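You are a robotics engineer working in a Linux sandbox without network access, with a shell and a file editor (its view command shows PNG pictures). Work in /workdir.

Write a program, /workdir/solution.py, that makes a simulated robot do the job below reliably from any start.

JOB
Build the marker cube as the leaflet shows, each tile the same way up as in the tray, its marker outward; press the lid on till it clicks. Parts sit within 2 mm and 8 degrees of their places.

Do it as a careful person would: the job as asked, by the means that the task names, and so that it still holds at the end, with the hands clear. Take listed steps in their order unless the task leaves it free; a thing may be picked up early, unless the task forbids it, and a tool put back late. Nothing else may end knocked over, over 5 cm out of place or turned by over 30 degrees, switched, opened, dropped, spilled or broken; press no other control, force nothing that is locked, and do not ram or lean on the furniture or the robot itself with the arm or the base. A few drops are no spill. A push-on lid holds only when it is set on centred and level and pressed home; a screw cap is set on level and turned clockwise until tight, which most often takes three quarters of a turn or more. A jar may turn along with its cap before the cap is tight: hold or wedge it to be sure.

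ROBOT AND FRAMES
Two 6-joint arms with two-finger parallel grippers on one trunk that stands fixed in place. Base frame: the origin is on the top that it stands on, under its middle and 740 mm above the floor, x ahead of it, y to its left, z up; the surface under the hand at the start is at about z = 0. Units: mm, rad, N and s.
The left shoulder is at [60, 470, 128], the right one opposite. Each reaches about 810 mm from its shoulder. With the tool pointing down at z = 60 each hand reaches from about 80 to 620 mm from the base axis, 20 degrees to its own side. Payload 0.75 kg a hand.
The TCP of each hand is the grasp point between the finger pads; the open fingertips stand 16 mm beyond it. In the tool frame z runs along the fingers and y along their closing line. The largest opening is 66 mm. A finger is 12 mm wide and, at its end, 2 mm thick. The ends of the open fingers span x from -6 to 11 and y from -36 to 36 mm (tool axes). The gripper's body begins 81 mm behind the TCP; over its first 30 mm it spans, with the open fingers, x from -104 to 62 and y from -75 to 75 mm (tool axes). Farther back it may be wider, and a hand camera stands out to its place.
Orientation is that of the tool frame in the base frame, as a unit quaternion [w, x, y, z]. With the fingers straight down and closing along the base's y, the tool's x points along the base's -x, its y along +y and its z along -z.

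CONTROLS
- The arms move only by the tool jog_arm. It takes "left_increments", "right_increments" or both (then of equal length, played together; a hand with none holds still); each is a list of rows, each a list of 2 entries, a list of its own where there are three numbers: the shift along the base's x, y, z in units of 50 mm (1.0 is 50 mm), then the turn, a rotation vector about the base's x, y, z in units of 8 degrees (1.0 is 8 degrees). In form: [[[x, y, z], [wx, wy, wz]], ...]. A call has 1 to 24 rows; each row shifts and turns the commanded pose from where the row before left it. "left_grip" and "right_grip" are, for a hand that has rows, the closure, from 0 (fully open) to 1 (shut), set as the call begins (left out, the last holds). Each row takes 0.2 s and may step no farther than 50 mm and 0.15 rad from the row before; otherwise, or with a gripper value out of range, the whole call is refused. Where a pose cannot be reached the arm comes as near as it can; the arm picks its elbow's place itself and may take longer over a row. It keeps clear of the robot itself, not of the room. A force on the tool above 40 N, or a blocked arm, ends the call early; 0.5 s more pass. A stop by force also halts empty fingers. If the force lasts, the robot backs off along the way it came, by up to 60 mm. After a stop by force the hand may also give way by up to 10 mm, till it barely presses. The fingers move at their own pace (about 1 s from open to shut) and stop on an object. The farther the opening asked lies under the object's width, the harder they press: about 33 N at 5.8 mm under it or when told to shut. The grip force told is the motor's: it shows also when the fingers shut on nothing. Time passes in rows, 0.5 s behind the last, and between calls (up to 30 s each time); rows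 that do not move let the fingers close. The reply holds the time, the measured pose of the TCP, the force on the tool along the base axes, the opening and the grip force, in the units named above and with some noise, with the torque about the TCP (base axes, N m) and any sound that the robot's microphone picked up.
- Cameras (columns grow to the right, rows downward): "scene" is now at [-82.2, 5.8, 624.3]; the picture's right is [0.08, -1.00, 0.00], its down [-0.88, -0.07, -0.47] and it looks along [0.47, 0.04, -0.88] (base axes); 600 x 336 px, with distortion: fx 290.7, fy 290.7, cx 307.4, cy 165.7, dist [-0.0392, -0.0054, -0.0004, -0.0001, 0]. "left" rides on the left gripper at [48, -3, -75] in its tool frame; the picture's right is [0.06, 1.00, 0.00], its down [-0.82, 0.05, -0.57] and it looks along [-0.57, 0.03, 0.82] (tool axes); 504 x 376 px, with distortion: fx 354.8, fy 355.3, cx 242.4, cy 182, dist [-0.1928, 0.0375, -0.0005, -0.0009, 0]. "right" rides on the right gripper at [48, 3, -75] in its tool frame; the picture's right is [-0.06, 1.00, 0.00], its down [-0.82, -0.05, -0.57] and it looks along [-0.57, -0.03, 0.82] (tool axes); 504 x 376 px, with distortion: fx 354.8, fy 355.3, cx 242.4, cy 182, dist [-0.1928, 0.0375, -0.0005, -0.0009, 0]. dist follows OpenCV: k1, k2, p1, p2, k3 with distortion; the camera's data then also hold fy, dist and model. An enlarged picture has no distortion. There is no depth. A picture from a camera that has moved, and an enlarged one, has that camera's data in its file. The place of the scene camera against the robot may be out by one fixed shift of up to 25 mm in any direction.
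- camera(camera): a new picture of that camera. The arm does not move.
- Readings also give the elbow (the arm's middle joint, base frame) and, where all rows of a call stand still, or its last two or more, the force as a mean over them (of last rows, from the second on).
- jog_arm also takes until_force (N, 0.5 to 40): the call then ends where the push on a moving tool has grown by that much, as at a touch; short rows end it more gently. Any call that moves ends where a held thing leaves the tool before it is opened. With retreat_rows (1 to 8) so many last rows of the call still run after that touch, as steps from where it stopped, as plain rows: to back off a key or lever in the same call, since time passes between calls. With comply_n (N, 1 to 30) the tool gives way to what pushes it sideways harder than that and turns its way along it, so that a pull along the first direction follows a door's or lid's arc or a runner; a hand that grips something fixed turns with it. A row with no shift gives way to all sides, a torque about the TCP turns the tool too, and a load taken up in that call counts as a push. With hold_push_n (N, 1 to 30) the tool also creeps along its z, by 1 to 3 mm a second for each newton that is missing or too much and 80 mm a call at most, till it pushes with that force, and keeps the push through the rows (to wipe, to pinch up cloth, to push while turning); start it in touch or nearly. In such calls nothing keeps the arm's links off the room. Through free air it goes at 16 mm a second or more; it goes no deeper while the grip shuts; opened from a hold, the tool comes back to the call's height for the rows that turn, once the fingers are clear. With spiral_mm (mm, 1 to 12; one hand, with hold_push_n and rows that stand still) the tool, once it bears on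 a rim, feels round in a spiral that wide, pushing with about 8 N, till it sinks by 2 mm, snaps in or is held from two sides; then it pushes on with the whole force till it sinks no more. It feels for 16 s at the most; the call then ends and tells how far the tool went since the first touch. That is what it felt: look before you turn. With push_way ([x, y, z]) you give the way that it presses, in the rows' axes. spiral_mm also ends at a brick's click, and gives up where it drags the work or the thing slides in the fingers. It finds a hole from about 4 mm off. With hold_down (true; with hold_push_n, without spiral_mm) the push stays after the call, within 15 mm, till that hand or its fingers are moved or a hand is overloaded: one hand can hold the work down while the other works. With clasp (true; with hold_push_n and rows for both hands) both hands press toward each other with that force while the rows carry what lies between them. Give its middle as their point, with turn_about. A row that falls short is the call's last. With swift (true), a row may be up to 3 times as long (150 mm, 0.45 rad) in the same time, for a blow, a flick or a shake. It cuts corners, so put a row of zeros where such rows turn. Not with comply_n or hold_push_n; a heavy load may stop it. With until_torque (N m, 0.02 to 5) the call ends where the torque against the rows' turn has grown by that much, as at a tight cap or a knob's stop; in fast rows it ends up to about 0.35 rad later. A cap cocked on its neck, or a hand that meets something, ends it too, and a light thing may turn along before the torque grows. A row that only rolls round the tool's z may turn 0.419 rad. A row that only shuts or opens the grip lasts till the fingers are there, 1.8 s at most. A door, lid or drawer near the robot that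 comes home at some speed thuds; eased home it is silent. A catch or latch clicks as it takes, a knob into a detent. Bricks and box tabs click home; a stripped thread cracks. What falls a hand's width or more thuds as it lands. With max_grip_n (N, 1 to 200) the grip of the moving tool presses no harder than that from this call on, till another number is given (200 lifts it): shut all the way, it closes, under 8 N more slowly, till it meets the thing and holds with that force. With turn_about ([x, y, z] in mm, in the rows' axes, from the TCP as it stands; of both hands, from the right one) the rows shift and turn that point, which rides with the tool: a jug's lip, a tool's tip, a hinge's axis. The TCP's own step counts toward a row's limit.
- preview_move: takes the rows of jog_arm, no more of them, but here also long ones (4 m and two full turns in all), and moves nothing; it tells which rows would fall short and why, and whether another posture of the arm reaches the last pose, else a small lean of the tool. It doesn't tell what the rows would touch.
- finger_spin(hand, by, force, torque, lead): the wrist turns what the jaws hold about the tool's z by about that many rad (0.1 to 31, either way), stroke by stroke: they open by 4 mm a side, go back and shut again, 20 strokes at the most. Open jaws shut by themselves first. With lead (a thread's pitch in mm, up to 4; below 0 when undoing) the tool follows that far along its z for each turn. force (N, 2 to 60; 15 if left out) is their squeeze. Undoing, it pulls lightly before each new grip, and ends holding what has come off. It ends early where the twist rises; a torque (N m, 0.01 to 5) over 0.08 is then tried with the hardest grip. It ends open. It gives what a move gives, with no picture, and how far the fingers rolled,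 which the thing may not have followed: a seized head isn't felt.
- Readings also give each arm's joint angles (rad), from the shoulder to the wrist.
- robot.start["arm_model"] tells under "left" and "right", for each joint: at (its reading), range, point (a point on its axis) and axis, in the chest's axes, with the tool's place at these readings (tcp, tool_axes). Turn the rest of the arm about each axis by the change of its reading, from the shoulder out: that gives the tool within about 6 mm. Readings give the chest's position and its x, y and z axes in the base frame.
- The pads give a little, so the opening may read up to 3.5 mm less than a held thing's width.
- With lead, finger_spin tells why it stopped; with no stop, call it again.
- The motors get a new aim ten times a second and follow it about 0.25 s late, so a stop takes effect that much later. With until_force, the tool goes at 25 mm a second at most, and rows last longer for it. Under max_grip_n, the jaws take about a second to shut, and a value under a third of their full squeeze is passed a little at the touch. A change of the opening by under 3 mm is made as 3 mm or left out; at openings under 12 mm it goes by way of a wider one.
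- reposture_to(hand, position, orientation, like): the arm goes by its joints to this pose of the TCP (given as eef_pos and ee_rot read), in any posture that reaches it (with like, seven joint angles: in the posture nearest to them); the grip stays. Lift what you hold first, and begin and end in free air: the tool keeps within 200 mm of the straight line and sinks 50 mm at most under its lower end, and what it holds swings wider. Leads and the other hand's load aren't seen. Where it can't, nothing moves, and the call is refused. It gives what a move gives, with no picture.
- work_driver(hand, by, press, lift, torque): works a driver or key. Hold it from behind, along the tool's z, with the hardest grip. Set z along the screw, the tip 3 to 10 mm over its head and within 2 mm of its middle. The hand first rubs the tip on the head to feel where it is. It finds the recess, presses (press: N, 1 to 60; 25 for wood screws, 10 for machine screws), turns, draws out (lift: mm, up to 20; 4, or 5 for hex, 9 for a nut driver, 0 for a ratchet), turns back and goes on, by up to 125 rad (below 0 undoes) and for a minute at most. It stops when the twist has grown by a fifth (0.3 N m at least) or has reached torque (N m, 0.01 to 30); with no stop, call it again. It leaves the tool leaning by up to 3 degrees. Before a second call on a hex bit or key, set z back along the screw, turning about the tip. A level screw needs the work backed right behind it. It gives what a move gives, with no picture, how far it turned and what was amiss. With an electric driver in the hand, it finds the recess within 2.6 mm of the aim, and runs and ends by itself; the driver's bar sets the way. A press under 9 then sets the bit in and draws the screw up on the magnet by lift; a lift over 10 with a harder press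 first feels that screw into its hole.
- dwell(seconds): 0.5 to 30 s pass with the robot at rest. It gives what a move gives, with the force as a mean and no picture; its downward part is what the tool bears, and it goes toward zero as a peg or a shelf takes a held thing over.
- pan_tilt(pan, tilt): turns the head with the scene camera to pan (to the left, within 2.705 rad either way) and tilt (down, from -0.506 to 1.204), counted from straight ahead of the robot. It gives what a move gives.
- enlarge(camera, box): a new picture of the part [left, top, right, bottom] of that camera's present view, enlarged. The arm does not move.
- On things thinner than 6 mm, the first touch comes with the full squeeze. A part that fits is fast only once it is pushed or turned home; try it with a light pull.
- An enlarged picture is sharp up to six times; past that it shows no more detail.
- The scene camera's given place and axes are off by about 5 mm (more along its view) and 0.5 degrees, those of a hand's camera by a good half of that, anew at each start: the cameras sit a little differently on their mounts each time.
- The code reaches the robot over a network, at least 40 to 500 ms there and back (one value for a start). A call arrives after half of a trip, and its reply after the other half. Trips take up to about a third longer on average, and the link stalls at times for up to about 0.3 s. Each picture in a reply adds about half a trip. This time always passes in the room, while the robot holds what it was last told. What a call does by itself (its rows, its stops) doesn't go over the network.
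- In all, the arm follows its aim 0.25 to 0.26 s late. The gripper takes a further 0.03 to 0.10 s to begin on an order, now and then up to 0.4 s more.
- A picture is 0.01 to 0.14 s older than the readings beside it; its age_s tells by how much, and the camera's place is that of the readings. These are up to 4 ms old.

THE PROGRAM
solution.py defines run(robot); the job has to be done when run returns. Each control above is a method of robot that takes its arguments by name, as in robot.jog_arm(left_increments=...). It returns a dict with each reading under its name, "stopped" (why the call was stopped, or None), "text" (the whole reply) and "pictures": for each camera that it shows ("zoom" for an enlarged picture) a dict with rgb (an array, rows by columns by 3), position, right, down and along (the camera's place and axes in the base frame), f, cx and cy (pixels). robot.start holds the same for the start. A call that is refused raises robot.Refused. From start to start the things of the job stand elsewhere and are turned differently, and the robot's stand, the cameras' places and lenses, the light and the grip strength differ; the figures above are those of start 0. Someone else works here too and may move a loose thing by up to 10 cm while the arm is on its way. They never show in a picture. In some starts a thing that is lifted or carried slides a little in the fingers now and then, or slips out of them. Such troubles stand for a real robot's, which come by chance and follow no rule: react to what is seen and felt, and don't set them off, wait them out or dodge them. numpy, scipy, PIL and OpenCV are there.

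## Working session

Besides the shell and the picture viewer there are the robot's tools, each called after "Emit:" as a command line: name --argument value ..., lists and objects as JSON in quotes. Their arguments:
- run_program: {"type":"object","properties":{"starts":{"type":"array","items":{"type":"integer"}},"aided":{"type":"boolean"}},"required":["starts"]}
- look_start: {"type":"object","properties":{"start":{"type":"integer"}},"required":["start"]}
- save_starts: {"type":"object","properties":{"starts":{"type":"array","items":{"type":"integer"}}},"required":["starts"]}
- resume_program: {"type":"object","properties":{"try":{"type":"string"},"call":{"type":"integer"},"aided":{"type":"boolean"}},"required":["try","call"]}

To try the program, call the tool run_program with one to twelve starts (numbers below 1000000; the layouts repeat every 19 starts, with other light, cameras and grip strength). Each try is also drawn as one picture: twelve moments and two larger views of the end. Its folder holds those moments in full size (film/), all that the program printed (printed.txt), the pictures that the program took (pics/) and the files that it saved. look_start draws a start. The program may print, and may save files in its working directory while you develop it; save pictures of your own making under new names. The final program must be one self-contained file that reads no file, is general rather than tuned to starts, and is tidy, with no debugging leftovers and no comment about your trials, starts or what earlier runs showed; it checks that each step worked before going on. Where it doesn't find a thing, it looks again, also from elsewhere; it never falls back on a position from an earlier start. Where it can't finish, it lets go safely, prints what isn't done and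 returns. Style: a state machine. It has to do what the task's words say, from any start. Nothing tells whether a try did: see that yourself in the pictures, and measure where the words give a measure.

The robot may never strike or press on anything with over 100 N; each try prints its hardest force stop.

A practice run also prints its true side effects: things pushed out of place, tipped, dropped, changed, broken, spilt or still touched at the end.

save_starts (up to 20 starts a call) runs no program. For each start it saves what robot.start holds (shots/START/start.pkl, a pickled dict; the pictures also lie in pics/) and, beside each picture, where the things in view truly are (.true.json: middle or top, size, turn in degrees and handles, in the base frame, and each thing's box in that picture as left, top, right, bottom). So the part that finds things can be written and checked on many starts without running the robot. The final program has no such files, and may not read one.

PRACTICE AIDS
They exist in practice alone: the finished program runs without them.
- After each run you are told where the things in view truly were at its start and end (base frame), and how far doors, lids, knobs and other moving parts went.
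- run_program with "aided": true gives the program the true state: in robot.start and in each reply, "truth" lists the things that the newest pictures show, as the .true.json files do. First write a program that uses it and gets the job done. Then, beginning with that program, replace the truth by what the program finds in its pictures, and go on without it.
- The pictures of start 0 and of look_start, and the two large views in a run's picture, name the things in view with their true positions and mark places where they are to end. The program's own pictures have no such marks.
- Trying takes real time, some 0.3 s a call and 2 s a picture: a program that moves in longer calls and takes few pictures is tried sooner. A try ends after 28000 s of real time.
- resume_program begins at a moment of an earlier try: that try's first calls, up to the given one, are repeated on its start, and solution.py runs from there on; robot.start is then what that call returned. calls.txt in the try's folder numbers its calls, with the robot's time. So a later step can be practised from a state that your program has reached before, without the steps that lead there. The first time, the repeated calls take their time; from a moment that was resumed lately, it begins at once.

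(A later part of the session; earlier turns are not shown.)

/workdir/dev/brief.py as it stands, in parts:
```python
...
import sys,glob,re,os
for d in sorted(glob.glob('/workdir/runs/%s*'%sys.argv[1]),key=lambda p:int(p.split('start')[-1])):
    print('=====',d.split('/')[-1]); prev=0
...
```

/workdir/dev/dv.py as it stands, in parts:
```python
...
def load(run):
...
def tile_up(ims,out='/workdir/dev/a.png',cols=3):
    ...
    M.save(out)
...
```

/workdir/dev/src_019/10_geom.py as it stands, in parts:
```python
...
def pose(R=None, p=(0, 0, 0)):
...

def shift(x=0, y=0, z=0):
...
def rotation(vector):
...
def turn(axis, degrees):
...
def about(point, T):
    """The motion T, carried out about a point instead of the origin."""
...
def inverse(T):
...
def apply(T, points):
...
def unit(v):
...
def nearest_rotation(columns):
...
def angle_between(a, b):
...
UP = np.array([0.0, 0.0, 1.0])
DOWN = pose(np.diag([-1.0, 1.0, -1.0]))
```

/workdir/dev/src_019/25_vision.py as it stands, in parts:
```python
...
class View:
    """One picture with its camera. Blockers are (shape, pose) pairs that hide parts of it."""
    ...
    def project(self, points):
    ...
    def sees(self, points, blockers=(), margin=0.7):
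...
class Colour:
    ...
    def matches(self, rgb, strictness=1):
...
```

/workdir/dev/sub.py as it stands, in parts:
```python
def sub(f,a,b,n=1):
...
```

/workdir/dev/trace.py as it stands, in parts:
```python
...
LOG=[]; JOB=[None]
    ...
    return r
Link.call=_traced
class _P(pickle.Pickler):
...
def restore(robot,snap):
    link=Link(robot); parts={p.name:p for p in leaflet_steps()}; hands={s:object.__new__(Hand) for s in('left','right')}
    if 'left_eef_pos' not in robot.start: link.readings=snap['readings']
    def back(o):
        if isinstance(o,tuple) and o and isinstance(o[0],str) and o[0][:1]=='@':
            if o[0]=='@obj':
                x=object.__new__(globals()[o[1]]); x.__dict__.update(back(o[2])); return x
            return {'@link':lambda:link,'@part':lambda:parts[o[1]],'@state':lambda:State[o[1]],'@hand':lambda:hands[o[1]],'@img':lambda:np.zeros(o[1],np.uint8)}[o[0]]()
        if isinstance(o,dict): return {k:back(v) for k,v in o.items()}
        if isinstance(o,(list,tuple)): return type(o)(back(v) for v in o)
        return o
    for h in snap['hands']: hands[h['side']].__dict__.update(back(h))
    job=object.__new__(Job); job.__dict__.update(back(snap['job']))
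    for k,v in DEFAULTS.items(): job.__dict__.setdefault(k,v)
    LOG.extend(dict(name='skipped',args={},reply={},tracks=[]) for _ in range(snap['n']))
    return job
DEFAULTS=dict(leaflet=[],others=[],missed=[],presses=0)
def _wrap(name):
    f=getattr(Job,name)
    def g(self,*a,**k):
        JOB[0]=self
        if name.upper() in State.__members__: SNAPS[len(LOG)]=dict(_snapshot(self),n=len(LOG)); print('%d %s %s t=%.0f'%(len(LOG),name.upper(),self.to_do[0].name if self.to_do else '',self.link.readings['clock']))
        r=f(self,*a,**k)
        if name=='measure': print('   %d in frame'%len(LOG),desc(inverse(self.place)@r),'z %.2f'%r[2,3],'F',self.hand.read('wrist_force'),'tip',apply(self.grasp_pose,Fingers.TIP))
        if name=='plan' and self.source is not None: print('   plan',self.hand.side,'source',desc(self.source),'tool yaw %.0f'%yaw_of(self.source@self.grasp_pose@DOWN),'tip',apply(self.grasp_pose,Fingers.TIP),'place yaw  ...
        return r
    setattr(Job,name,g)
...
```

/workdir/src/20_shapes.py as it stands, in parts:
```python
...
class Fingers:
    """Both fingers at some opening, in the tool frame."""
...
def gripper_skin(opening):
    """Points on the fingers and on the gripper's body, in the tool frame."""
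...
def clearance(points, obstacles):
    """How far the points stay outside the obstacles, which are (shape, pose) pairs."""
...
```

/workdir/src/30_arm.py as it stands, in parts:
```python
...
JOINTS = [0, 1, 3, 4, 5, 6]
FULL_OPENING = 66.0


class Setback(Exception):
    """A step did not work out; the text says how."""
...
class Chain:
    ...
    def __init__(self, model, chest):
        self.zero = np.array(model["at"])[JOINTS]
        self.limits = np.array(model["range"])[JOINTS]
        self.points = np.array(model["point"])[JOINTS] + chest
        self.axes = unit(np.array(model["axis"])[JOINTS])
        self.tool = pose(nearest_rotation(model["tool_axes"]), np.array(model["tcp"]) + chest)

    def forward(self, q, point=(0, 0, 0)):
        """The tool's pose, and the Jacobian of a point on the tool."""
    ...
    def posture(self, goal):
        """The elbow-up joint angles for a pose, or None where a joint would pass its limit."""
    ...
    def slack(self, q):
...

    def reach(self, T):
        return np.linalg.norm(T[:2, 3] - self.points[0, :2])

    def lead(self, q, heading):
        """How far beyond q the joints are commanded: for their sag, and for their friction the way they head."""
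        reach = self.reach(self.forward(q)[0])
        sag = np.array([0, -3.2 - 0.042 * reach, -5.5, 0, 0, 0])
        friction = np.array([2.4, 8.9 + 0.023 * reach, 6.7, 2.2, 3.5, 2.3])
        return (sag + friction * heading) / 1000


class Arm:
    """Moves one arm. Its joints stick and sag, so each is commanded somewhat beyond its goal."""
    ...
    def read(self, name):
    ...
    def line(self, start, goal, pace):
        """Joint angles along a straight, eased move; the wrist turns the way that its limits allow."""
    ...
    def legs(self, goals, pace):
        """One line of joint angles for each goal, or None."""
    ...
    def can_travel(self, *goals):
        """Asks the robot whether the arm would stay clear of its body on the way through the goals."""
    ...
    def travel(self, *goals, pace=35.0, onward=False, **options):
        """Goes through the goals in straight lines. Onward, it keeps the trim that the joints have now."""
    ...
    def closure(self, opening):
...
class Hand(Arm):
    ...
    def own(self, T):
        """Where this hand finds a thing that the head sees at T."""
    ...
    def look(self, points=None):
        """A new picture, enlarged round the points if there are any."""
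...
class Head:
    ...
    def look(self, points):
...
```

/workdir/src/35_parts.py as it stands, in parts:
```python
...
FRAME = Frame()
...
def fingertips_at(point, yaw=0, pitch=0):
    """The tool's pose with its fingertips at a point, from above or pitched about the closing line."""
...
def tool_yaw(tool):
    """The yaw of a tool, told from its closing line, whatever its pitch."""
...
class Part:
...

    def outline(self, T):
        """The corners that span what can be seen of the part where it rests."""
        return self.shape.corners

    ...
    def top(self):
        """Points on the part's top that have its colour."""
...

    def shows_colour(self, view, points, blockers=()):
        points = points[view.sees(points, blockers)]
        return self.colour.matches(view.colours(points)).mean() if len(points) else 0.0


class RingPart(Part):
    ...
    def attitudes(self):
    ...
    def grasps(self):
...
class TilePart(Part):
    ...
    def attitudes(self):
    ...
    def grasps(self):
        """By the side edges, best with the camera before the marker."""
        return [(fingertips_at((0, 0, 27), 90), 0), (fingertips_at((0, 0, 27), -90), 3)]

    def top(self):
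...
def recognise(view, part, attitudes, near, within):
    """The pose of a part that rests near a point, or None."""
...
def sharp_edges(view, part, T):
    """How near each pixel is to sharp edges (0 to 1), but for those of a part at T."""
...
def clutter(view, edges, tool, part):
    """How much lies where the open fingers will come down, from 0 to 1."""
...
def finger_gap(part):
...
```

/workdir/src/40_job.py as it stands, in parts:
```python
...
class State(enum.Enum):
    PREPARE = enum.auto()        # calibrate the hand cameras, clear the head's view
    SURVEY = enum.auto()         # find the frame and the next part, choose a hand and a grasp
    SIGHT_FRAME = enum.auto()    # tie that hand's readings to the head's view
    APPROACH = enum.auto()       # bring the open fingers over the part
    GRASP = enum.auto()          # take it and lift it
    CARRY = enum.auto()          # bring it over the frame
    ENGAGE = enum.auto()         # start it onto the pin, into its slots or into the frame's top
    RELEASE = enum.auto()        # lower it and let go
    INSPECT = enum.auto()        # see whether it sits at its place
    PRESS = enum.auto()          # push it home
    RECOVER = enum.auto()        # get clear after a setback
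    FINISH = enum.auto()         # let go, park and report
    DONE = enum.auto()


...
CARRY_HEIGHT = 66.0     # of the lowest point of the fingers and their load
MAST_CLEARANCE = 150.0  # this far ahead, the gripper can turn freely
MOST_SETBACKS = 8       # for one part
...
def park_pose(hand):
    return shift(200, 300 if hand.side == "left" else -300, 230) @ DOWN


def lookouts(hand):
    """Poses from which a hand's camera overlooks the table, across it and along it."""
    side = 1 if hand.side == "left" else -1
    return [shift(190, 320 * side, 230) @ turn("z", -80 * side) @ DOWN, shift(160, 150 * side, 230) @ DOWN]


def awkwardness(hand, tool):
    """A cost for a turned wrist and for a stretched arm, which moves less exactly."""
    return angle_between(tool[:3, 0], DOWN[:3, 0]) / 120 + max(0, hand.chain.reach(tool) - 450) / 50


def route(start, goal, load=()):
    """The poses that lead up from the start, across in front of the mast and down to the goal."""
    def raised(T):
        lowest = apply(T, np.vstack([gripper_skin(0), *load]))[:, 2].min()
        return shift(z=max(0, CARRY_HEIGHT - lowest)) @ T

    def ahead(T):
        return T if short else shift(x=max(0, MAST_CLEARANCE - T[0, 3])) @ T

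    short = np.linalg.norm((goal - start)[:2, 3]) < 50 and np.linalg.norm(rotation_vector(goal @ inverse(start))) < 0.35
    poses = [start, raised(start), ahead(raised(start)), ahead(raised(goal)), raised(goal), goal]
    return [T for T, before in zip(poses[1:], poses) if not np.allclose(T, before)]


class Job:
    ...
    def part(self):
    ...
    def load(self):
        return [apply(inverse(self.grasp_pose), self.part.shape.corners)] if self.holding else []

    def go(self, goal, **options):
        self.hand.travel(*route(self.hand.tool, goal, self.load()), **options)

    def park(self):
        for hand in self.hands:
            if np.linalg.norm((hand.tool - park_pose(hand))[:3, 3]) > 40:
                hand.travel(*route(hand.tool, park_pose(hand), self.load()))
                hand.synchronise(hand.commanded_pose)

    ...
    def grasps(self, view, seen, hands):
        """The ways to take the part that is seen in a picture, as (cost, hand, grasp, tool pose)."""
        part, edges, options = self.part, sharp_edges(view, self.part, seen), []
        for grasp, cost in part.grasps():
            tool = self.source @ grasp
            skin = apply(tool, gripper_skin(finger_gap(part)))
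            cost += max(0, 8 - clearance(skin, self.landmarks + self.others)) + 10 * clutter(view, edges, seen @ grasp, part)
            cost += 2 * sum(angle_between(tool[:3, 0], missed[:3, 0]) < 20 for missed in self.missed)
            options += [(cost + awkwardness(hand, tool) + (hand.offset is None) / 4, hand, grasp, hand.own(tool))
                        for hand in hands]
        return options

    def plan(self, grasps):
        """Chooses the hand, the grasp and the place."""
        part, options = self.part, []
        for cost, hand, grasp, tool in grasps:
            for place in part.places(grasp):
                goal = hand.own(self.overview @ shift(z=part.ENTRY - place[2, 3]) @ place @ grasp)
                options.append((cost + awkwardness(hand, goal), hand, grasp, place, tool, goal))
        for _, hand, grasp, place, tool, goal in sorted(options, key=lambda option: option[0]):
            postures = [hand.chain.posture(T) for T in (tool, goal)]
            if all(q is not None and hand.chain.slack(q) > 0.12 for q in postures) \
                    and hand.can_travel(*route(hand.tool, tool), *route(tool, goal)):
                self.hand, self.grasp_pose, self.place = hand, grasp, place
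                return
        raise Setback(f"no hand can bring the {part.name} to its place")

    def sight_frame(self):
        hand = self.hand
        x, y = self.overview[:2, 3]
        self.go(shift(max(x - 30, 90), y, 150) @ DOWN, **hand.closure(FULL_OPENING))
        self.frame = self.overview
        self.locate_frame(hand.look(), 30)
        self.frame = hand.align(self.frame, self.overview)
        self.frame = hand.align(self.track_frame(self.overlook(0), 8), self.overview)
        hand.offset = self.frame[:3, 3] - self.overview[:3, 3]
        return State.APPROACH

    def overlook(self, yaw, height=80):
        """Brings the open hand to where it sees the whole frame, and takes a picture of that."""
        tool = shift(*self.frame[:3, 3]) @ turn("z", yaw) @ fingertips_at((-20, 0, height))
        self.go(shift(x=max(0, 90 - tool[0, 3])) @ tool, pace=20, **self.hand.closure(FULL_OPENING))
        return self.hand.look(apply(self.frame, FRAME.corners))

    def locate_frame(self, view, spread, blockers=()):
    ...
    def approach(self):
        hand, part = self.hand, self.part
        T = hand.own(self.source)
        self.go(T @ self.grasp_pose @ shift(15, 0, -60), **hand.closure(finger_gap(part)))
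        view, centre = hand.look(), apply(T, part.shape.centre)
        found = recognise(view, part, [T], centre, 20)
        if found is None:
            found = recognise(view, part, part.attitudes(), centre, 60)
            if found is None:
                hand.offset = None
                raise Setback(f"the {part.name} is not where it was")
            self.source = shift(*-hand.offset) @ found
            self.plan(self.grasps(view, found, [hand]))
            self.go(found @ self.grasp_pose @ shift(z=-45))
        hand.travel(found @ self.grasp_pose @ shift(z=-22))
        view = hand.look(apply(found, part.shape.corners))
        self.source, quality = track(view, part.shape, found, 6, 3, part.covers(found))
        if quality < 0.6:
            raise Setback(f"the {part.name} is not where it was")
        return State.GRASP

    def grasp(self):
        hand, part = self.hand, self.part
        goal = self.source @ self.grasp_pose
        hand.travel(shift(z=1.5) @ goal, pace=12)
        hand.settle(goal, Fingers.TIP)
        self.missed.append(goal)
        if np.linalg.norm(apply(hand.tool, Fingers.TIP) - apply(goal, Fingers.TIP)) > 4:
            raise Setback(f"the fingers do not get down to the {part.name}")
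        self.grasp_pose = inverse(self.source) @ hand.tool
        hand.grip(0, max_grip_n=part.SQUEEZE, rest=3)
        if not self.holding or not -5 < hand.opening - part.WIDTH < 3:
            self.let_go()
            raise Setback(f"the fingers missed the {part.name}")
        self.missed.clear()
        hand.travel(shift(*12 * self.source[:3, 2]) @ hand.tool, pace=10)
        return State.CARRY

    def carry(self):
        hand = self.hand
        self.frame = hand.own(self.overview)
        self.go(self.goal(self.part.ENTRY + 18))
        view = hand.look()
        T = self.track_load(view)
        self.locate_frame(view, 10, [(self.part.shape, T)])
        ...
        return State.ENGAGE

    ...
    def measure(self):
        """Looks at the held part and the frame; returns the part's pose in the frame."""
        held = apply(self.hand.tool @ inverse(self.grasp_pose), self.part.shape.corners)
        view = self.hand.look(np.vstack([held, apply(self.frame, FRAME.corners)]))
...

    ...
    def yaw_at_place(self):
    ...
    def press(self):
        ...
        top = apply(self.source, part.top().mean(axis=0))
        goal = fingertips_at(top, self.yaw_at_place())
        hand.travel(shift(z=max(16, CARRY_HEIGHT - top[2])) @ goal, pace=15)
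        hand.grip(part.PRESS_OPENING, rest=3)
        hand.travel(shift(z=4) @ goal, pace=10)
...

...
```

View /workdir/dev/a.png

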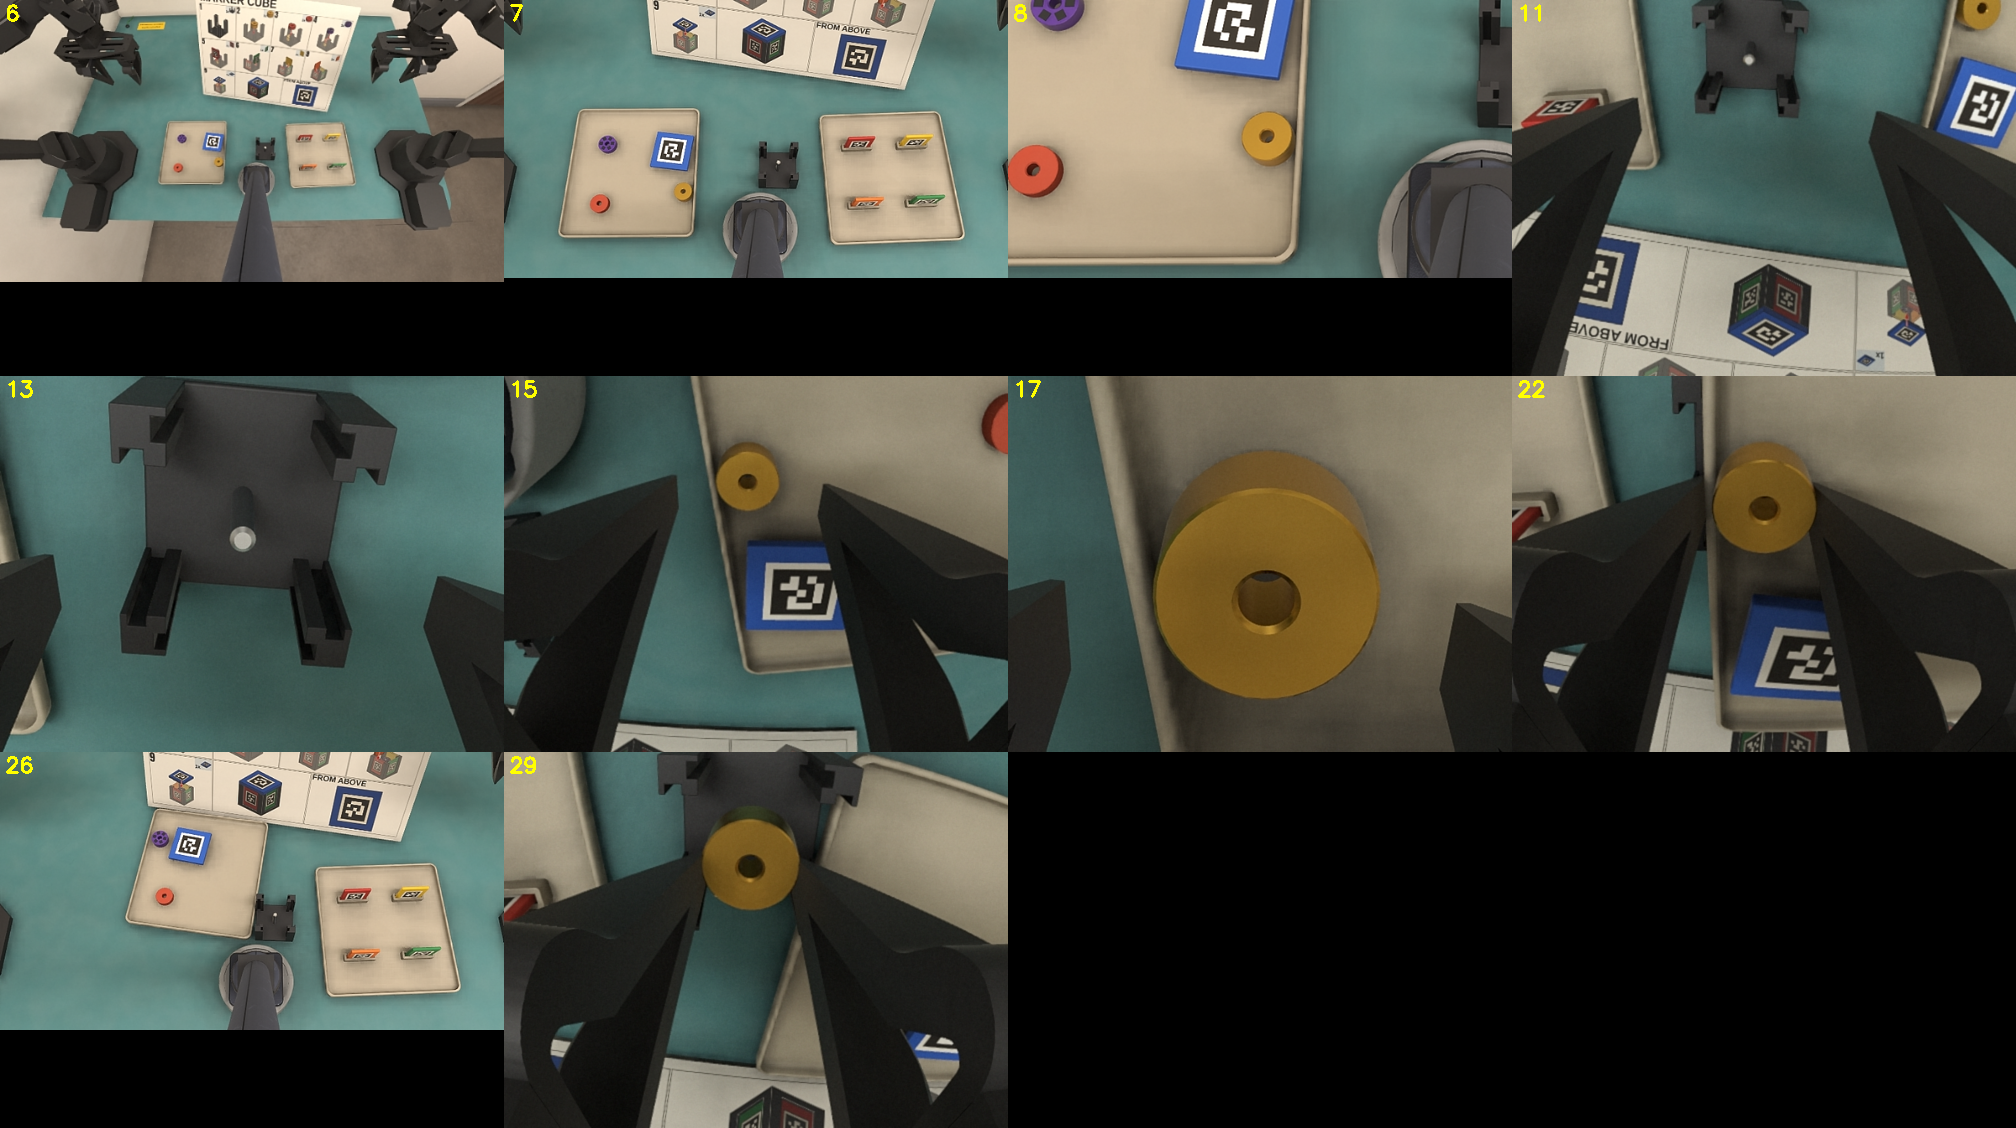

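```bash
cd /workdir/dev; cat > rj.py <<'E'
from dv import *
import types,builtins
exec(open('/workdir/dev/trace.py').read().split('def _wrap')[0].replace("Link.call=_traced",""))
print=builtins.print
def job_at(D,n):
    LOG.clear(); LOG.append(dict(tracks=[]))
    return restore(types.SimpleNamespace(start={}),D['snaps'][n])
E
cat > t25.py <<'E'
from rj import *
import collections
W=collections.defaultdict(list)
for d in sorted(glob.glob('/workdir/runs/02[12]_*')):
    D=load(d)
    for n,s in D['snaps'].items():
        if s['job']['state'][1]=='CARRY':
            side=s['job']['hand'][1]; W[s['job']['to_do'][0][1]].append(s['readings'][side+'_gripper_width'])
for k,v in W.items(): print(k,sorted(v))
D=load('/workdir/runs/022_start42'); job=job_at(D,9); L=D['log'][7]
view=View(L['reply']['pictures']['zoom']); seen=L['tracks'][0]['T']; part=job.part
edges=sharp_edges(view,part,seen)
for grasp,c in part.grasps():
    tool=job.source@grasp; skin=apply(tool,gripper_skin(finger_gap(part)))
    print('%.0f'%tool_yaw(tool),'clear %.1f %.1f'%(clearance(skin,job.landmarks),clearance(skin,job.others)),'clutter %.2f'%clutter(view,edges,seen@grasp,part),'awk %.1f'%awkwardness(job.hands[0],tool))
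tile_up([view.rgb,np.dstack([np.clip(edges*600,0,255).astype(np.uint8)]*3)],cols=2)
E
python t25.py
```

```text
brass ballast [24.6, 24.6, 24.6, 24.7, 24.7, 24.8, 24.8, 24.8, 24.9, 25.0, 25.0, 25.1, 25.1, 25.1, 25.2, 25.2, 25.2, 25.2, 25.2, 25.3, 25.3, 25.3, 25.3, 25.3, 25.4, 28.8]
rubber damper [23.5, 23.6, 23.7, 23.7, 23.8, 23.8, 23.8, 23.8, 23.8, 23.8, 23.8, 23.8, 23.8, 23.9, 23.9, 23.9, 23.9, 23.9, 23.9, 24.0, 24.0, 24.0, 24.0, 24.1]
motion sensor [24.5, 24.7, 24.8, 24.9, 24.9, 24.9, 25.0, 25.0, 25.1, 25.1, 25.1, 25.1, 25.1, 25.1, 25.1, 25.1, 25.1, 25.1, 25.1, 25.1, 25.2, 25.2, 25.2, 25.2]
red tile [38.1, 38.1, 38.1, 38.1, 38.1, 38.1, 38.1, 38.1, 38.2, 38.2, 38.2, 38.2, 38.2, 38.2, 38.2, 38.2, 38.2, 38.2, 38.2, 38.2, 38.3, 38.4, 38.4, 38.6]
green tile [38.1, 38.1, 38.1, 38.1, 38.1, 38.1, 38.1, 38.1, 38.2, 38.2, 38.2, 38.2, 38.2, 38.2, 38.2, 38.2, 38.2, 38.2, 38.2, 38.2, 38.2, 38.3, 38.4, 38.4]
yellow tile [38.1, 38.1, 38.1, 38.1, 38.1, 38.1, 38.1, 38.1, 38.2, 38.2, 38.2, 38.2, 38.2, 38.2, 38.2, 38.2, 38.2, 38.2, 38.2, 38.2, 38.3, 38.3, 38.4, 38.4]
orange tile [38.1, 38.1, 38.1, 38.1, 38.1, 38.1, 38.1, 38.1, 38.2, 38.2, 38.2, 38.2, 38.2, 38.2, 38.2, 38.2, 38.2, 38.2, 38.2, 38.2, 38.3, 38.4, 38.4]
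lid [54.8, 54.9, 54.9, 54.9, 54.9, 54.9, 55.0, 55.0, 55.0, 55.0, 55.0, 55.0, 55.0, 55.0, 55.0, 55.1, 55.1, 55.1, 55.1, 55.1, 55.2, 55.4]
6 clear 29.6 18.7 clutter 0.40 awk 0.0
21 clear 27.7 13.6 clutter 0.42 awk 0.2
36 clear 31.2 10.2 clutter 0.41 awk 0.3
51 clear 39.9 6.3 clutter 0.42 awk 0.4
66 clear 41.1 5.3 clutter 0.41 awk 0.5
81 clear 42.1 6.5 clutter 0.19 awk 0.7
-264 clear 42.5 6.0 clutter 0.08 awk 0.8
-249 clear 41.0 6.3 clutter 0.38 awk 0.9
-234 clear 43.9 7.0 clutter 0.41 awk 1.0
-219 clear 34.1 10.1 clutter 0.41 awk 1.2
-204 clear 27.8 13.8 clutter 0.40 awk 1.3
-189 clear 29.1 19.9 clutter 0.34 awk 1.4
-174 clear 32.2 19.6 clutter 0.40 awk 1.5
-159 clear 27.7 15.2 clutter 0.42 awk 1.3
-144 clear 27.8 12.2 clutter 0.41 awk 1.2
-129 clear 34.3 7.9 clutter 0.42 awk 1.1
-114 clear 46.6 5.9 clutter 0.41 awk 1.0
-99 clear 46.6 6.6 clutter 0.19 awk 0.8
-84 clear 46.6 5.6 clutter 0.08 awk 0.7
-69 clear 46.7 5.5 clutter 0.38 awk 0.6
-54 clear 44.4 7.0 clutter 0.41 awk 0.5
-39 clear 28.6 7.8 clutter 0.41 awk 0.3
-24 clear 27.7 13.2 clutter 0.40 awk 0.2
-9 clear 28.1 17.7 clutter 0.34 awk 0.1
```

View /workdir/dev/a.png

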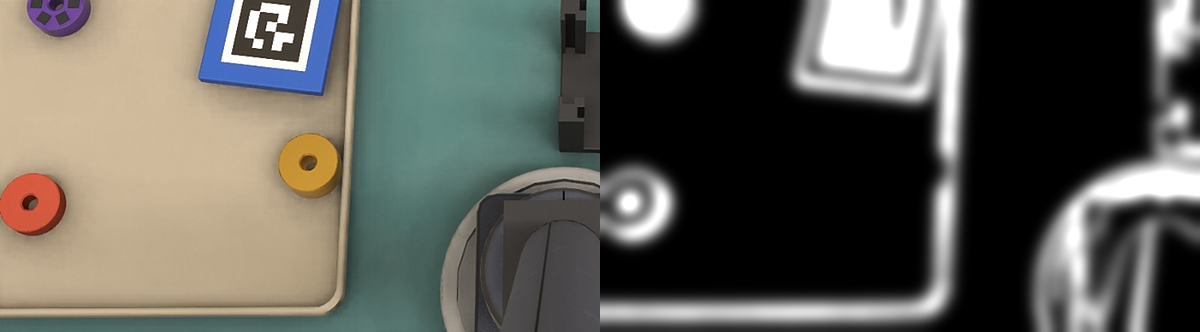

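```bash
cd /workdir/dev; cat > t26.py <<'E'
from rj import *
for d in sorted(glob.glob('/workdir/runs/02[12]_*')):
    D=load(d); out=[]; ov=[]; st=int(d[-2:])
    truth={a['name']:a for a in json.load(open(f'/workdir/shots/{st%19}/pics/000_scene.true.json'))['things']}
    for n,s in D['snaps'].items():
        j=s['job']
        if j['overview'] is not None: ov.append(j['overview'][:2,3])
        if j['state'][1]=='RELEASE':
            job=job_at(D,n); h=job.hand
            name=job.part.name; t=[a for k,a in truth.items() if name.split()[0] in k.split() and name.split()[-1] in k.split()][0]
            mv=np.linalg.norm(job.source[:2,3]-t['centre'][:2])
            out.append('%s%s%s%d/%d%s'%(name[:2],'*' if abs(job.grasp_pose[1,0]+1)>0.5 and 'tile' in name else ' ',h.side[0].upper(),h.chain.reach(job.source),h.chain.reach(h.tool),' MOVED%.0f'%mv if mv>25 else ''))
    ov=np.array(ov); print(st,st%19,ov[0].round(),'range',np.ptp(ov,axis=0).round(),'|'.join(out))
E
python t26.py; grep -h "not where it was\|left the tool" ../runs/01[6-9]*/printed.txt | sort | uniq -c
```

```text
25 6 [184. -10.] range [1. 2.] br L444/490|ru L237/490|mo L266/489|re R337/467|gr R229/454|ye R263/479|or R312/491|li L332/488
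26 7 [169. -28.] range [3. 3.] br L318/516|ru L245/516|mo L274/515|re R346/462|gr R235/438|ye R274/455|or*R318/483|li L347/509
27 8 [211.  50.] range [2. 4.] br L421/448|ru L239/447|mo L266/446|re R344/522|gr R239/513|ye R268/541|or R321/548|li L319/436
28 9 [167.  30.] range [1. 3.] br L295/458|ru L197/459|mo L232/458|re R393/511|gr R289/486|ye R314/499|or R371/523|li L318/450
29 10 [197. -33.] range [4. 5.] br L417/517|ru L232/516|mo L267/514|re R350/467|gr R239/441|ye R276/458|or*R321/488
30 11 [224.   6.] range [2. 4.] br R449/500|ru L234/492|mo L335/490 MOVED71|re R362/489|gr R251/484|ye R287/512|or R333/519|li L339/489
31 12 [195.  -4.] range [2. 4.] br L448/506|ru L239/503|mo L274/502|re R344/466|gr R238/450|ye R266/470|or*R320/495|li L344/498
32 13 [208.  38.] range [3. 2.] br L429/454|ru L242/453|mo L273/453|re R351/522|gr R245/507|ye R275/531|or R329/547|li L345/449
33 14 [105.   8.] range [1. 1.] br L313/462|ru L243/462|mo L258/461|re R336/480|gr R238/466|ye R255/492|or R321/505|li L334/463
34 15 [220. -10.] range [2. 2.] br L335/518|ru L245/518|mo L274/518|re R358/471|gr R252/465|ye R282/491|or R335/497|li L349/517
35 16 [200. -12.] range [2. 4.] br L451/502|ru L241/501|mo L267/500|re R344/470|gr R238/462|ye R267/489|or R320/496|li L341/502
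36 17 [178.  28.] range [1. 2.] br L306/461|ru L243/459|mo L271/459|re R346/500|gr R240/490|ye R270/518|or R323/525|li L365/452
37 18 [195.  17.] range [2. 2.] br L456/476|ru L235/477|mo L269/476|re R350/487|gr R241/490|ye R276/517|or R324/515|li L327/468 MOVED63
38 0 [169. -34.] range [3. 6.] br L314/512|ru L242/509|mo L272/508|re R344/460|gr R238/434|ye R267/446|or R322/472|li L367/498
39 1 [166. -22.] range [3. 3.] br L341/502|ru L237/502|mo L248/501|re R334/448|gr R239/441|ye R252/467|or R325/474|li L346/501
40 2 [168. -18.] range [2. 5.] br L315/499|ru L295/500 MOVED56|mo L265/497|re R351/475|gr R244/449|ye R274/464|or R326/489|li L398/489
41 3 [222. -17.] range [4. 2.] br L358/517|ru L242/516|mo L269/515|re R346/461|gr R240/454|ye R270/481|or R323/488|li L332/515
42 4 [103. -21.] range [2. 1.] br L362/502|ru L342/502 MOVED133|mo L365/501 MOVED129|re R330/446|gr R236/425|ye R249/446|or*R321/474|li L402/499 MOVED101
43 5 [188.  67.] range [3. 4.] br L363/402|ru L184/401|mo L219/400|re R393/555|gr R288/542|ye R315/566
44 6 [189.   1.] range [2. 3.] br L445/490|ru L237/489|mo L266/487|re R337/470|gr R229/455|ye R263/479|or R311/492|li L332/487
45 7 [173. -41.] range [1. 2.] br L318/516|ru L246/515|mo L274/515|re R347/463|gr R236/440|ye R273/457|or*R317/486|li L347/507
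46 8 [212.  50.] range [1. 1.] br L420/448|ru L239/448|mo L266/447|re R343/519|gr R237/511|ye R266/539|or R320/547|li L318/437
47 9 [144.  39.] range [1. 1.] br L296/458|ru L198/459|mo L233/458|re R394/512|gr R290/487|ye R316/499|or R374/526|li L318/451
48 10 [213. -41.] range [3. 3.] br R520/456|ru L233/520|mo L267/516|re R348/462|gr R237/438|ye R275/454|or*R319/487|li L332/522
      1 approach: the rubber damper is not where it was
      1 carry: the frame is not where it was
      5 engage: the frame is not where it was
      3 release: the frame is not where it was
```

```bash
cd /workdir/dev; cat > t27.py <<'E'
from rj import *
D=load('/workdir/runs/022_start43'); job=job_at(D,191)
for h in job.hands:
    c=h.chain; print(c.points,c.zero); print(apply(inverse(c.tool),c.points[3:]))
c=job.hands[0].chain
def elbow(q):
    R,p=np.eye(3),np.zeros(3)
    for i in range(3):
        piv=R@c.points[i]+p; R=R@rotation(c.axes[i]*(q[i]-c.zero[i])); p=piv-R@c.points[i]
    return piv
w=apply(inverse(c.tool),c.points[4])
for P in [(200,300,230),(260,300,230),(280,300,230),(280,340,230),(300,380,230),(160,150,230),(75,286,78),(75,330,78),(75,330,20),(150,330,85),(180,-100,110),(180,-90,110),(180,-80,110),(180,-60,110),(160,-30,110)]:
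    T=shift(*P)@DOWN; q=c.posture(T); print(P,'stretch %.0f'%np.linalg.norm(apply(T,w)-c.points[1]),None if q is None else (q,elbow(q).round()))
E
python t27.py; sed -n 1,30p sub.py
```

```text
[[ 60.  469.9  80. ]
 [ 60.  469.9 128. ]
 [120.8 445.6 426.8]
 [306.1 371.3 438.7]
 [398.8 334.2 444.7]
 [397.8 334.6 339.9]] [ 0.38  0.02  1.49 -0.    1.64  0.38]
[[  92.63   36.97 -192.9 ]
 [  -0.06    0.02 -199.81]
 [   0.08   -0.01  -95.  ]]
[[  60.  -470.1   80. ]
 [  60.  -470.1  128. ]
 [ 159.2 -275.5  342.1]
 [ 246.9 -103.3  393.6]
 [ 290.8  -17.2  419.3]
 [ 289.9  -18.5  314.6]] [1.1  0.6  0.71 0.   1.85 1.1 ]
[[  43.8   -85.72 -172.59]
 [  -0.05   -0.04 -199.72]
 [   0.04   -0.01  -95.01]]
(200, 300, 230) stretch 374 (array([ 0.88, -0.46,  2.01,  0.  ,  1.59,  0.88]), array([  9., 531., 423.]))
(260, 300, 230) stretch 400 (array([ 0.7 , -0.32,  1.9 ,  0.  ,  1.57,  0.7 ]), array([ 31., 494., 432.]))
(280, 300, 230) stretch 410 (array([ 0.66, -0.27,  1.85,  0.  ,  1.56,  0.66]), array([ 43., 483., 433.]))
(280, 340, 230) stretch 395 (array([ 0.53, -0.34,  1.92,  0.  ,  1.57,  0.53]), array([ 22., 493., 431.]))
(300, 380, 230) stretch 396 (array([ 0.36, -0.34,  1.91,  0.  ,  1.57,  0.36]), array([ 19., 485., 431.]))
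(160, 150, 230) stretch 451 (array([ 1.27, -0.08,  1.66,  0.  ,  1.56,  1.27]), array([ 71., 436., 432.]))
(75, 286, 78) stretch 238 (array([ 1.49, -0.45,  2.53,  0.  ,  1.06,  1.49]), array([ 54., 547., 424.]))
(75, 330, 78) stretch 206 (array([ 1.46, -0.64,  2.65,  0.  ,  1.14,  1.46]), array([ 46., 600., 404.]))
(75, 330, 20) stretch 168 (array([ 1.46, -0.46,  2.78,  0.  ,  0.83,  1.46]), array([ 52., 549., 423.]))
(150, 330, 85) stretch 229 (array([ 1.  , -0.54,  2.56,  0.  ,  1.12,  1.  ]), array([  4., 557., 416.]))
(180, -100, 110) stretch 610 None
(180, -90, 110) stretch 601 (array([1.36, 0.94, 0.46, 0.  , 1.75, 1.36]), array([118., 199., 257.]))
(180, -80, 110) stretch 591 (array([1.36, 0.85, 0.63, 0.  , 1.66, 1.36]), array([116., 212., 282.]))
(180, -60, 110) stretch 573 (array([1.35, 0.72, 0.86, 0.  , 1.56, 1.35]), array([114., 233., 313.]))
(160, -30, 110) stretch 541 (array([1.37, 0.57, 1.13, 0.  , 1.44, 1.37]), array([102., 262., 348.]))
def sub(f,a,b,n=1):
    f='/workdir/src/'+f if '/' not in f else f
    s=open(f).read(); assert s.count(a)>=1,(f,a); open(f,'w').write(s.replace(a,b,n))
```

```bash
cd /workdir/dev; cp -r ../src src_022; cat > e.py <<'E'
from sub import sub
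# chain: stretch and lean
sub('30_arm.py','''        self.tool = pose(nearest_rotation(model["tool_axes"]), np.array(model["tcp"]) + chest)
''','''        self.tool = pose(nearest_rotation(model["tool_axes"]), np.array(model["tcp"]) + chest)
        self.wrist = apply(inverse(self.tool), self.points[4])
''')
sub('30_arm.py','''    def reach(self, T):
        return np.linalg.norm(T[:2, 3] - self.points[0, :2])

''','''    def stretch(self, T):
        """From the shoulder to the wrist."""
        return apply(T, self.wrist) - self.points[1]

    def leaned(self, T):
        """The pose, leaned about the fingertips as far as is needed to keep the elbow bent."""
        stretch = self.stretch(T)
        excess = max(0, np.linalg.norm(stretch) - EASY_STRETCH) / np.linalg.norm(Fingers.TIP - self.wrist)
        return about(apply(T, Fingers.TIP), pose(rotation(min(excess, 0.5) * unit(np.cross(stretch, UP))))) @ T

''')
sub('30_arm.py','''        reach = self.reach(self.forward(q)[0])
''','''        reach = np.linalg.norm(self.stretch(self.forward(q)[0])[:2])
''')
sub('30_arm.py','''FULL_OPENING = 66.0
''','''FULL_OPENING = 66.0
EASY_STRETCH = 580.0
''')
# parts
sub('35_parts.py','''        points = points[view.sees(points, blockers)]
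        return self.colour.matches(view.colours(points)).mean() if len(points) else 0.0
''','''        """The share of the points that have the part's colour. Glare shifts the hue."""
        points = points[view.sees(points)]
        if len(points) == 0:
            return 0.0
        colours = view.colours(points)
        return self.colour.matches(colours, np.where(colours.max(axis=1) > 240, 0.5, 1)).mean()
''')
sub('35_parts.py','def shows_colour(self, view, points, blockers=()):','def shows_colour(self, view, points):')
sub('35_parts.py','''        """By the side edges, best with the camera before the marker."""
        return [(fingertips_at((0, 0, 27), 90), 0), (fingertips_at((0, 0, 27), -90), 3)]
''','''        """By the side edges, best with the camera before the marker. A pitched tool reaches farther."""
        return [(fingertips_at((0, 0, 27), yaw, pitch), cost + abs(pitch) / 8)
                for yaw, cost in ((90, 0), (-90, 3)) for pitch in (0, -10, 10, -20)]
''')
# job
sub('40_job.py','''    return shift(200, 300 if hand.side == "left" else -300, 230) @ DOWN
''','''    """Out of the head's view, and so far ahead that the elbow does not stand out beyond the shoulder."""
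    return shift(280, 330 if hand.side == "left" else -330, 230) @ DOWN
''')
sub('40_job.py','''[shift(190, 320 * side, 230) @ turn("z", -80 * side) @ DOWN, shift(160, 150 * side, 230) @ DOWN]''','''[park_pose(hand) @ turn("z", 105 * side), shift(160, 150 * side, 230) @ DOWN]''')
sub('40_job.py','''    return angle_between(tool[:3, 0], DOWN[:3, 0]) / 120 + max(0, hand.chain.reach(tool) - 450) / 50
''','''    stretch = np.linalg.norm(hand.chain.stretch(tool))
    return angle_between(tool[:3, 0], DOWN[:3, 0]) / 120 + max(0, stretch - 480) / 50 + max(0, stretch - EASY_STRETCH) / 6
''')
sub('40_job.py','''            cost += max(0, 8 - clearance(skin, self.landmarks + self.others)) + 10 * clutter(view, edges, seen @ grasp, part)
            cost += 2 * sum(''','''            cost += max(0, 8 - clearance(skin, self.landmarks + self.others)) ** 2 / 8
            cost += 20 * clutter(view, edges, seen @ grasp, part)
            cost += 4 * sum(''')
sub('40_job.py','not -5 < hand.opening - part.WIDTH < 3','not -4 < hand.opening - part.WIDTH < 0.6')
sub('40_job.py','raise Setback(f"the fingers missed the {part.name}")','raise Setback(f"the fingers hold something other than the {part.name}")')
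E
python e.py; grep -n "reach(" ../src/*.py; python - <<'E'
from dv import *
print(fingertips_at((0,0,27),90,10)[:3], fingertips_at((0,0,27),90,10)@[48,0,-75,1], fingertips_at((0,0,27),90,-10)@[48,0,-75,1])
E
```

```text
[[-0.   -1.   -0.    0.  ]
 [-0.98  0.   -0.17  6.34]
 [ 0.17  0.   -0.98 42.53]] [ -0.   -27.9  124.73   1.  ] [ -0.   -59.65 109.29   1.  ]
```

```bash
cd /workdir/dev; cat > e.py <<'E'
from sub import sub
sub('40_job.py','def route(start, goal, load=()):','def route(hand, start, goal, load=()):')
sub('40_job.py','''    poses = [start, raised(start), ahead(raised(start)), ahead(raised(goal)), raised(goal), goal]
''','''    between = [raised(start), ahead(raised(start)), ahead(raised(goal)), raised(goal)]
    poses = [start, *(T if T is start or T is goal else hand.chain.leaned(T) for T in between), goal]
''')
sub('40_job.py','''        return shift(z=max(0, CARRY_HEIGHT - lowest)) @ T
''','''        return T if lowest > CARRY_HEIGHT - 1 else shift(z=CARRY_HEIGHT - lowest) @ T
''')
sub('40_job.py','''        return T if short else shift(x=max(0, MAST_CLEARANCE - T[0, 3])) @ T
''','''        return T if short or T[0, 3] > MAST_CLEARANCE else shift(x=MAST_CLEARANCE - T[0, 3]) @ T
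''')
sub('40_job.py','*route(self.hand.tool, goal, self.load())','*route(self.hand, self.hand.tool, goal, self.load())')
sub('40_job.py','*route(hand.tool, park_pose(hand), self.load())','*route(hand, hand.tool, park_pose(hand), self.load())')
sub('40_job.py','''                goal = hand.own(self.overview @ shift(z=part.ENTRY - place[2, 3]) @ place @ grasp)
                options.append((cost + awkwardness(hand, goal), hand, grasp, place, tool, goal))
        for _, hand, grasp, place, tool, goal in sorted(options, key=lambda option: option[0]):
            postures = [hand.chain.posture(T) for T in (tool, goal)]
            if all(q is not None and hand.chain.slack(q) > 0.12 for q in postures) \\
                    and hand.can_travel(*route(hand.tool, tool), *route(tool, goal)):
''','''                goal = hand.own(self.overview @ shift(z=part.ENTRY + HOVER - place[2, 3]) @ place @ grasp)
                options.append((cost + awkwardness(hand, goal), hand, grasp, place, tool, goal))
        for _, hand, grasp, place, tool, goal in sorted(options, key=lambda option: option[0]):
            postures = [hand.chain.posture(T) for T in (tool, goal)]
            way = route(hand, hand.tool, tool) + route(hand, tool, goal, [part.corners_in(grasp)]) + [shift(z=-HOVER) @ goal]
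            if all(q is not None and hand.chain.slack(q) > 0.12 for q in postures) and hand.can_travel(*way):
''')
sub('40_job.py','[apply(inverse(self.grasp_pose), self.part.shape.corners)] if self.holding','[self.part.corners_in(self.grasp_pose)] if self.holding')
sub('40_job.py','held = apply(self.hand.tool @ inverse(self.grasp_pose), self.part.shape.corners)','held = apply(self.hand.tool, self.part.corners_in(self.grasp_pose))')
sub('35_parts.py','''    def outline(self, T):
        """The corners''','''    def corners_in(self, grasp):
        """The part's corners in the tool frame."""
        return apply(inverse(grasp), self.shape.corners)

    def outline(self, T):
        """The corners''')
sub('40_job.py','MAST_CLEARANCE = 150.0','HOVER = 17.0            # above its entry, where a part arrives\nMAST_CLEARANCE = 150.0')
sub('40_job.py','self.go(self.goal(self.part.ENTRY + 18))','self.go(self.goal(self.part.ENTRY + HOVER))')
sub('40_job.py','self.go(shift(max(x - 30, 90), y, 150) @ DOWN, **hand.closure(FULL_OPENING))','self.go(hand.chain.leaned(shift(max(x - 30, 90), y, 150) @ DOWN), **hand.closure(FULL_OPENING))')
sub('40_job.py','''        tool = shift(*self.frame[:3, 3]) @ turn("z", yaw) @ fingertips_at((-20, 0, height))
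        self.go(shift(x=max(0, 90 - tool[0, 3])) @ tool, pace=20, **self.hand.closure(FULL_OPENING))
        return self.hand.look(apply(self.frame, FRAME.corners))
''','''        hand, tool = self.hand, shift(*self.frame[:3, 3]) @ turn("z", yaw) @ fingertips_at((-20, 0, height))
        self.go(hand.chain.leaned(shift(x=max(0, 90 - tool[0, 3])) @ tool), pace=20, **hand.closure(FULL_OPENING))
        return hand.look(apply(self.frame, FRAME.corners))
''')
sub('40_job.py','self.go(T @ self.grasp_pose @ shift(15, 0, -60), ','self.go(hand.chain.leaned(T @ self.grasp_pose @ shift(15, 0, -60)), ')
sub('40_job.py','''        goal = fingertips_at(top, self.yaw_at_place())
        hand.travel(shift(z=max(16, CARRY_HEIGHT - top[2])) @ goal, pace=15)
''','''        goal = hand.chain.leaned(fingertips_at(top, self.yaw_at_place()))
        hand.travel(shift(z=max(16, CARRY_HEIGHT - top[2])) @ goal, pace=15)
''')
E
python e.py; sed -i 's/^\(\s*\)if name==.plan. and self.source is not None: print(\(.*\))$/\1if name=="plan" and self.source is not None: print(\2,"pitch %.0f"%np.degrees(np.arcsin(self.grasp_pose[2,0])))/' trace.py; grep -n "pitch" trace.py | cut -c1-80
cat > t28.py <<'E'
"""replays the grasp choice of every SURVEY in some runs"""
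from rj import *
Arm.can_travel=lambda self,*g: self.legs(g,60) is not None
ims=[]
for d in [g for a in sys.argv[1:] for g in sorted(glob.glob('/workdir/runs/%s*'%a))]:
    D=load(d); out=[]
    for n,s in D['snaps'].items():
        if s['job']['state'][1] not in('SIGHT_FRAME','APPROACH'): continue
        k=max(i for i in range(n) if D['log'][i]['name']=='enlarge'); L=D['log'][k]
        if L['args']['camera']!='scene' or not L['tracks']: continue
        job=job_at(D,n); part=job.part; view=View(L['reply']['pictures']['zoom'])
        seen=recognise(view,part,part.attitudes(),apply(job.source,part.shape.centre),20)
        old=(job.hand.side,tool_yaw(job.source@job.grasp_pose))
        t=time.time(); job.plan(job.grasps(view,seen,job.hands)); t=time.time()-t
        yaw=tool_yaw(job.source@job.grasp_pose); pitch=np.degrees(np.arcsin(job.grasp_pose[2,0]))
        cl=clutter(view,sharp_edges(view,part,seen),seen@job.grasp_pose,part)
        c=clearance(apply(job.source@job.grasp_pose,gripper_skin(finger_gap(part))),job.landmarks+job.others)
        changed=old[0]!=job.hand.side or abs((old[1]-yaw+180)%360-180)>20 or abs(pitch)>1
        if changed or cl>0.15 or c<6:
            out.append('%s %s%.0f->%s%.0f p%.0f cl%.2f c%.0f'%(part.name[:3],old[0][0],old[1],job.hand.side[0],(yaw+180)%360-180,pitch,cl,c))
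            im=view.rgb.copy()
            for sgn in(-1,1):
                P=apply(seen@job.grasp_pose,[(-1.5,sgn*finger_gap(part)/2,16.4),(8.6,sgn*finger_gap(part)/2,16.4)]); a,b=view.project(P).astype(int); cv2.line(im,tuple(a),tuple(b),(255,0,255),3)
            cv2.putText(im,d[-2:]+' %.2f'%cl,(130,30),0,1,(255,0,0),2); ims.append(cv2.resize(im[:,120:480],None,fx=.55,fy=.55))
    print(d[-2:],int(d[-2:])%19,' | '.join(out))
tile_up(ims,cols=8)
E
python t28.py 021_start3 022
```

```text
84:        if name=="plan" and self.source is not None: print('   plan',self.hanTraceback (most recent call last):
  File "/workdir/dev/t28.py", line 14, in <module>
    t=time.time(); job.plan(job.grasps(view,seen,job.hands)); t=time.time()-t
                            ~~~~~~~~~~^^^^^^^^^^^^^^^^^^^^^
  File "/workdir/src/40_job.py", line 227, in grasps
    options += [(cost + awkwardness(hand, tool) + (hand.offset is None) / 4, hand, grasp, hand.own(tool))
                        ~~~~~~~~~~~^^^^^^^^^^^^
  File "/workdir/src/40_job.py", line 44, in awkwardness
    stretch = np.linalg.norm(hand.chain.stretch(tool))
                             ~~~~~~~~~~~~~~~~~~^^^^^^
  File "/workdir/src/30_arm.py", line 86, in stretch
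    return apply(T, self.wrist) - self.points[1]
                    ^^^^^^^^^^
AttributeError: 'Chain' object has no attribute 'wrist'
```

View /workdir/dev/a.png

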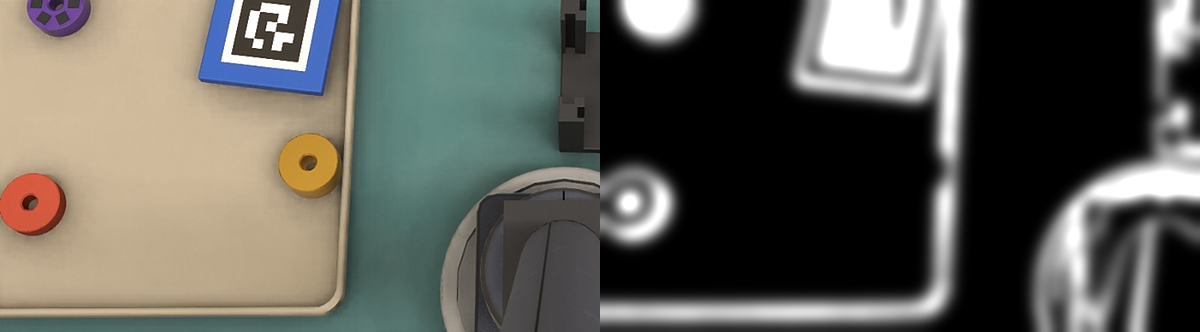

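```bash
cd /workdir/dev; python - <<'E'
from sub import sub
sub('/workdir/dev/trace.py',"    job=object.__new__(Job);","    for h in hands.values(): h.chain.wrist=apply(inverse(h.chain.tool),h.chain.points[4])\n    job=object.__new__(Job);")
E
python t28.py 021_start3 022
```

```text
30 11 lid l-2->l-2 p0 cl0.43 c46
31 12 
32 13 
33 14 
34 15 
35 16 
36 17 
37 18 lid l-26->l-116 p0 cl0.04 c67
38 0 
39 1 yel r-0->r-0 p0 cl0.15 c65
40 2 
41 3 
42 4 bra l-9->l-84 p0 cl0.08 c6 | gre r1->r1 p0 cl0.19 c22
43 5 yel r-0->r-0 p10 cl0.11 c68 | ora r-1->r-1 p10 cl0.07 c71
44 6 
45 7 
46 8 
47 9 ora r-0->r-0 p0 cl0.16 c46
48 10 ora r-180->r-0 p10 cl0.14 c47
```

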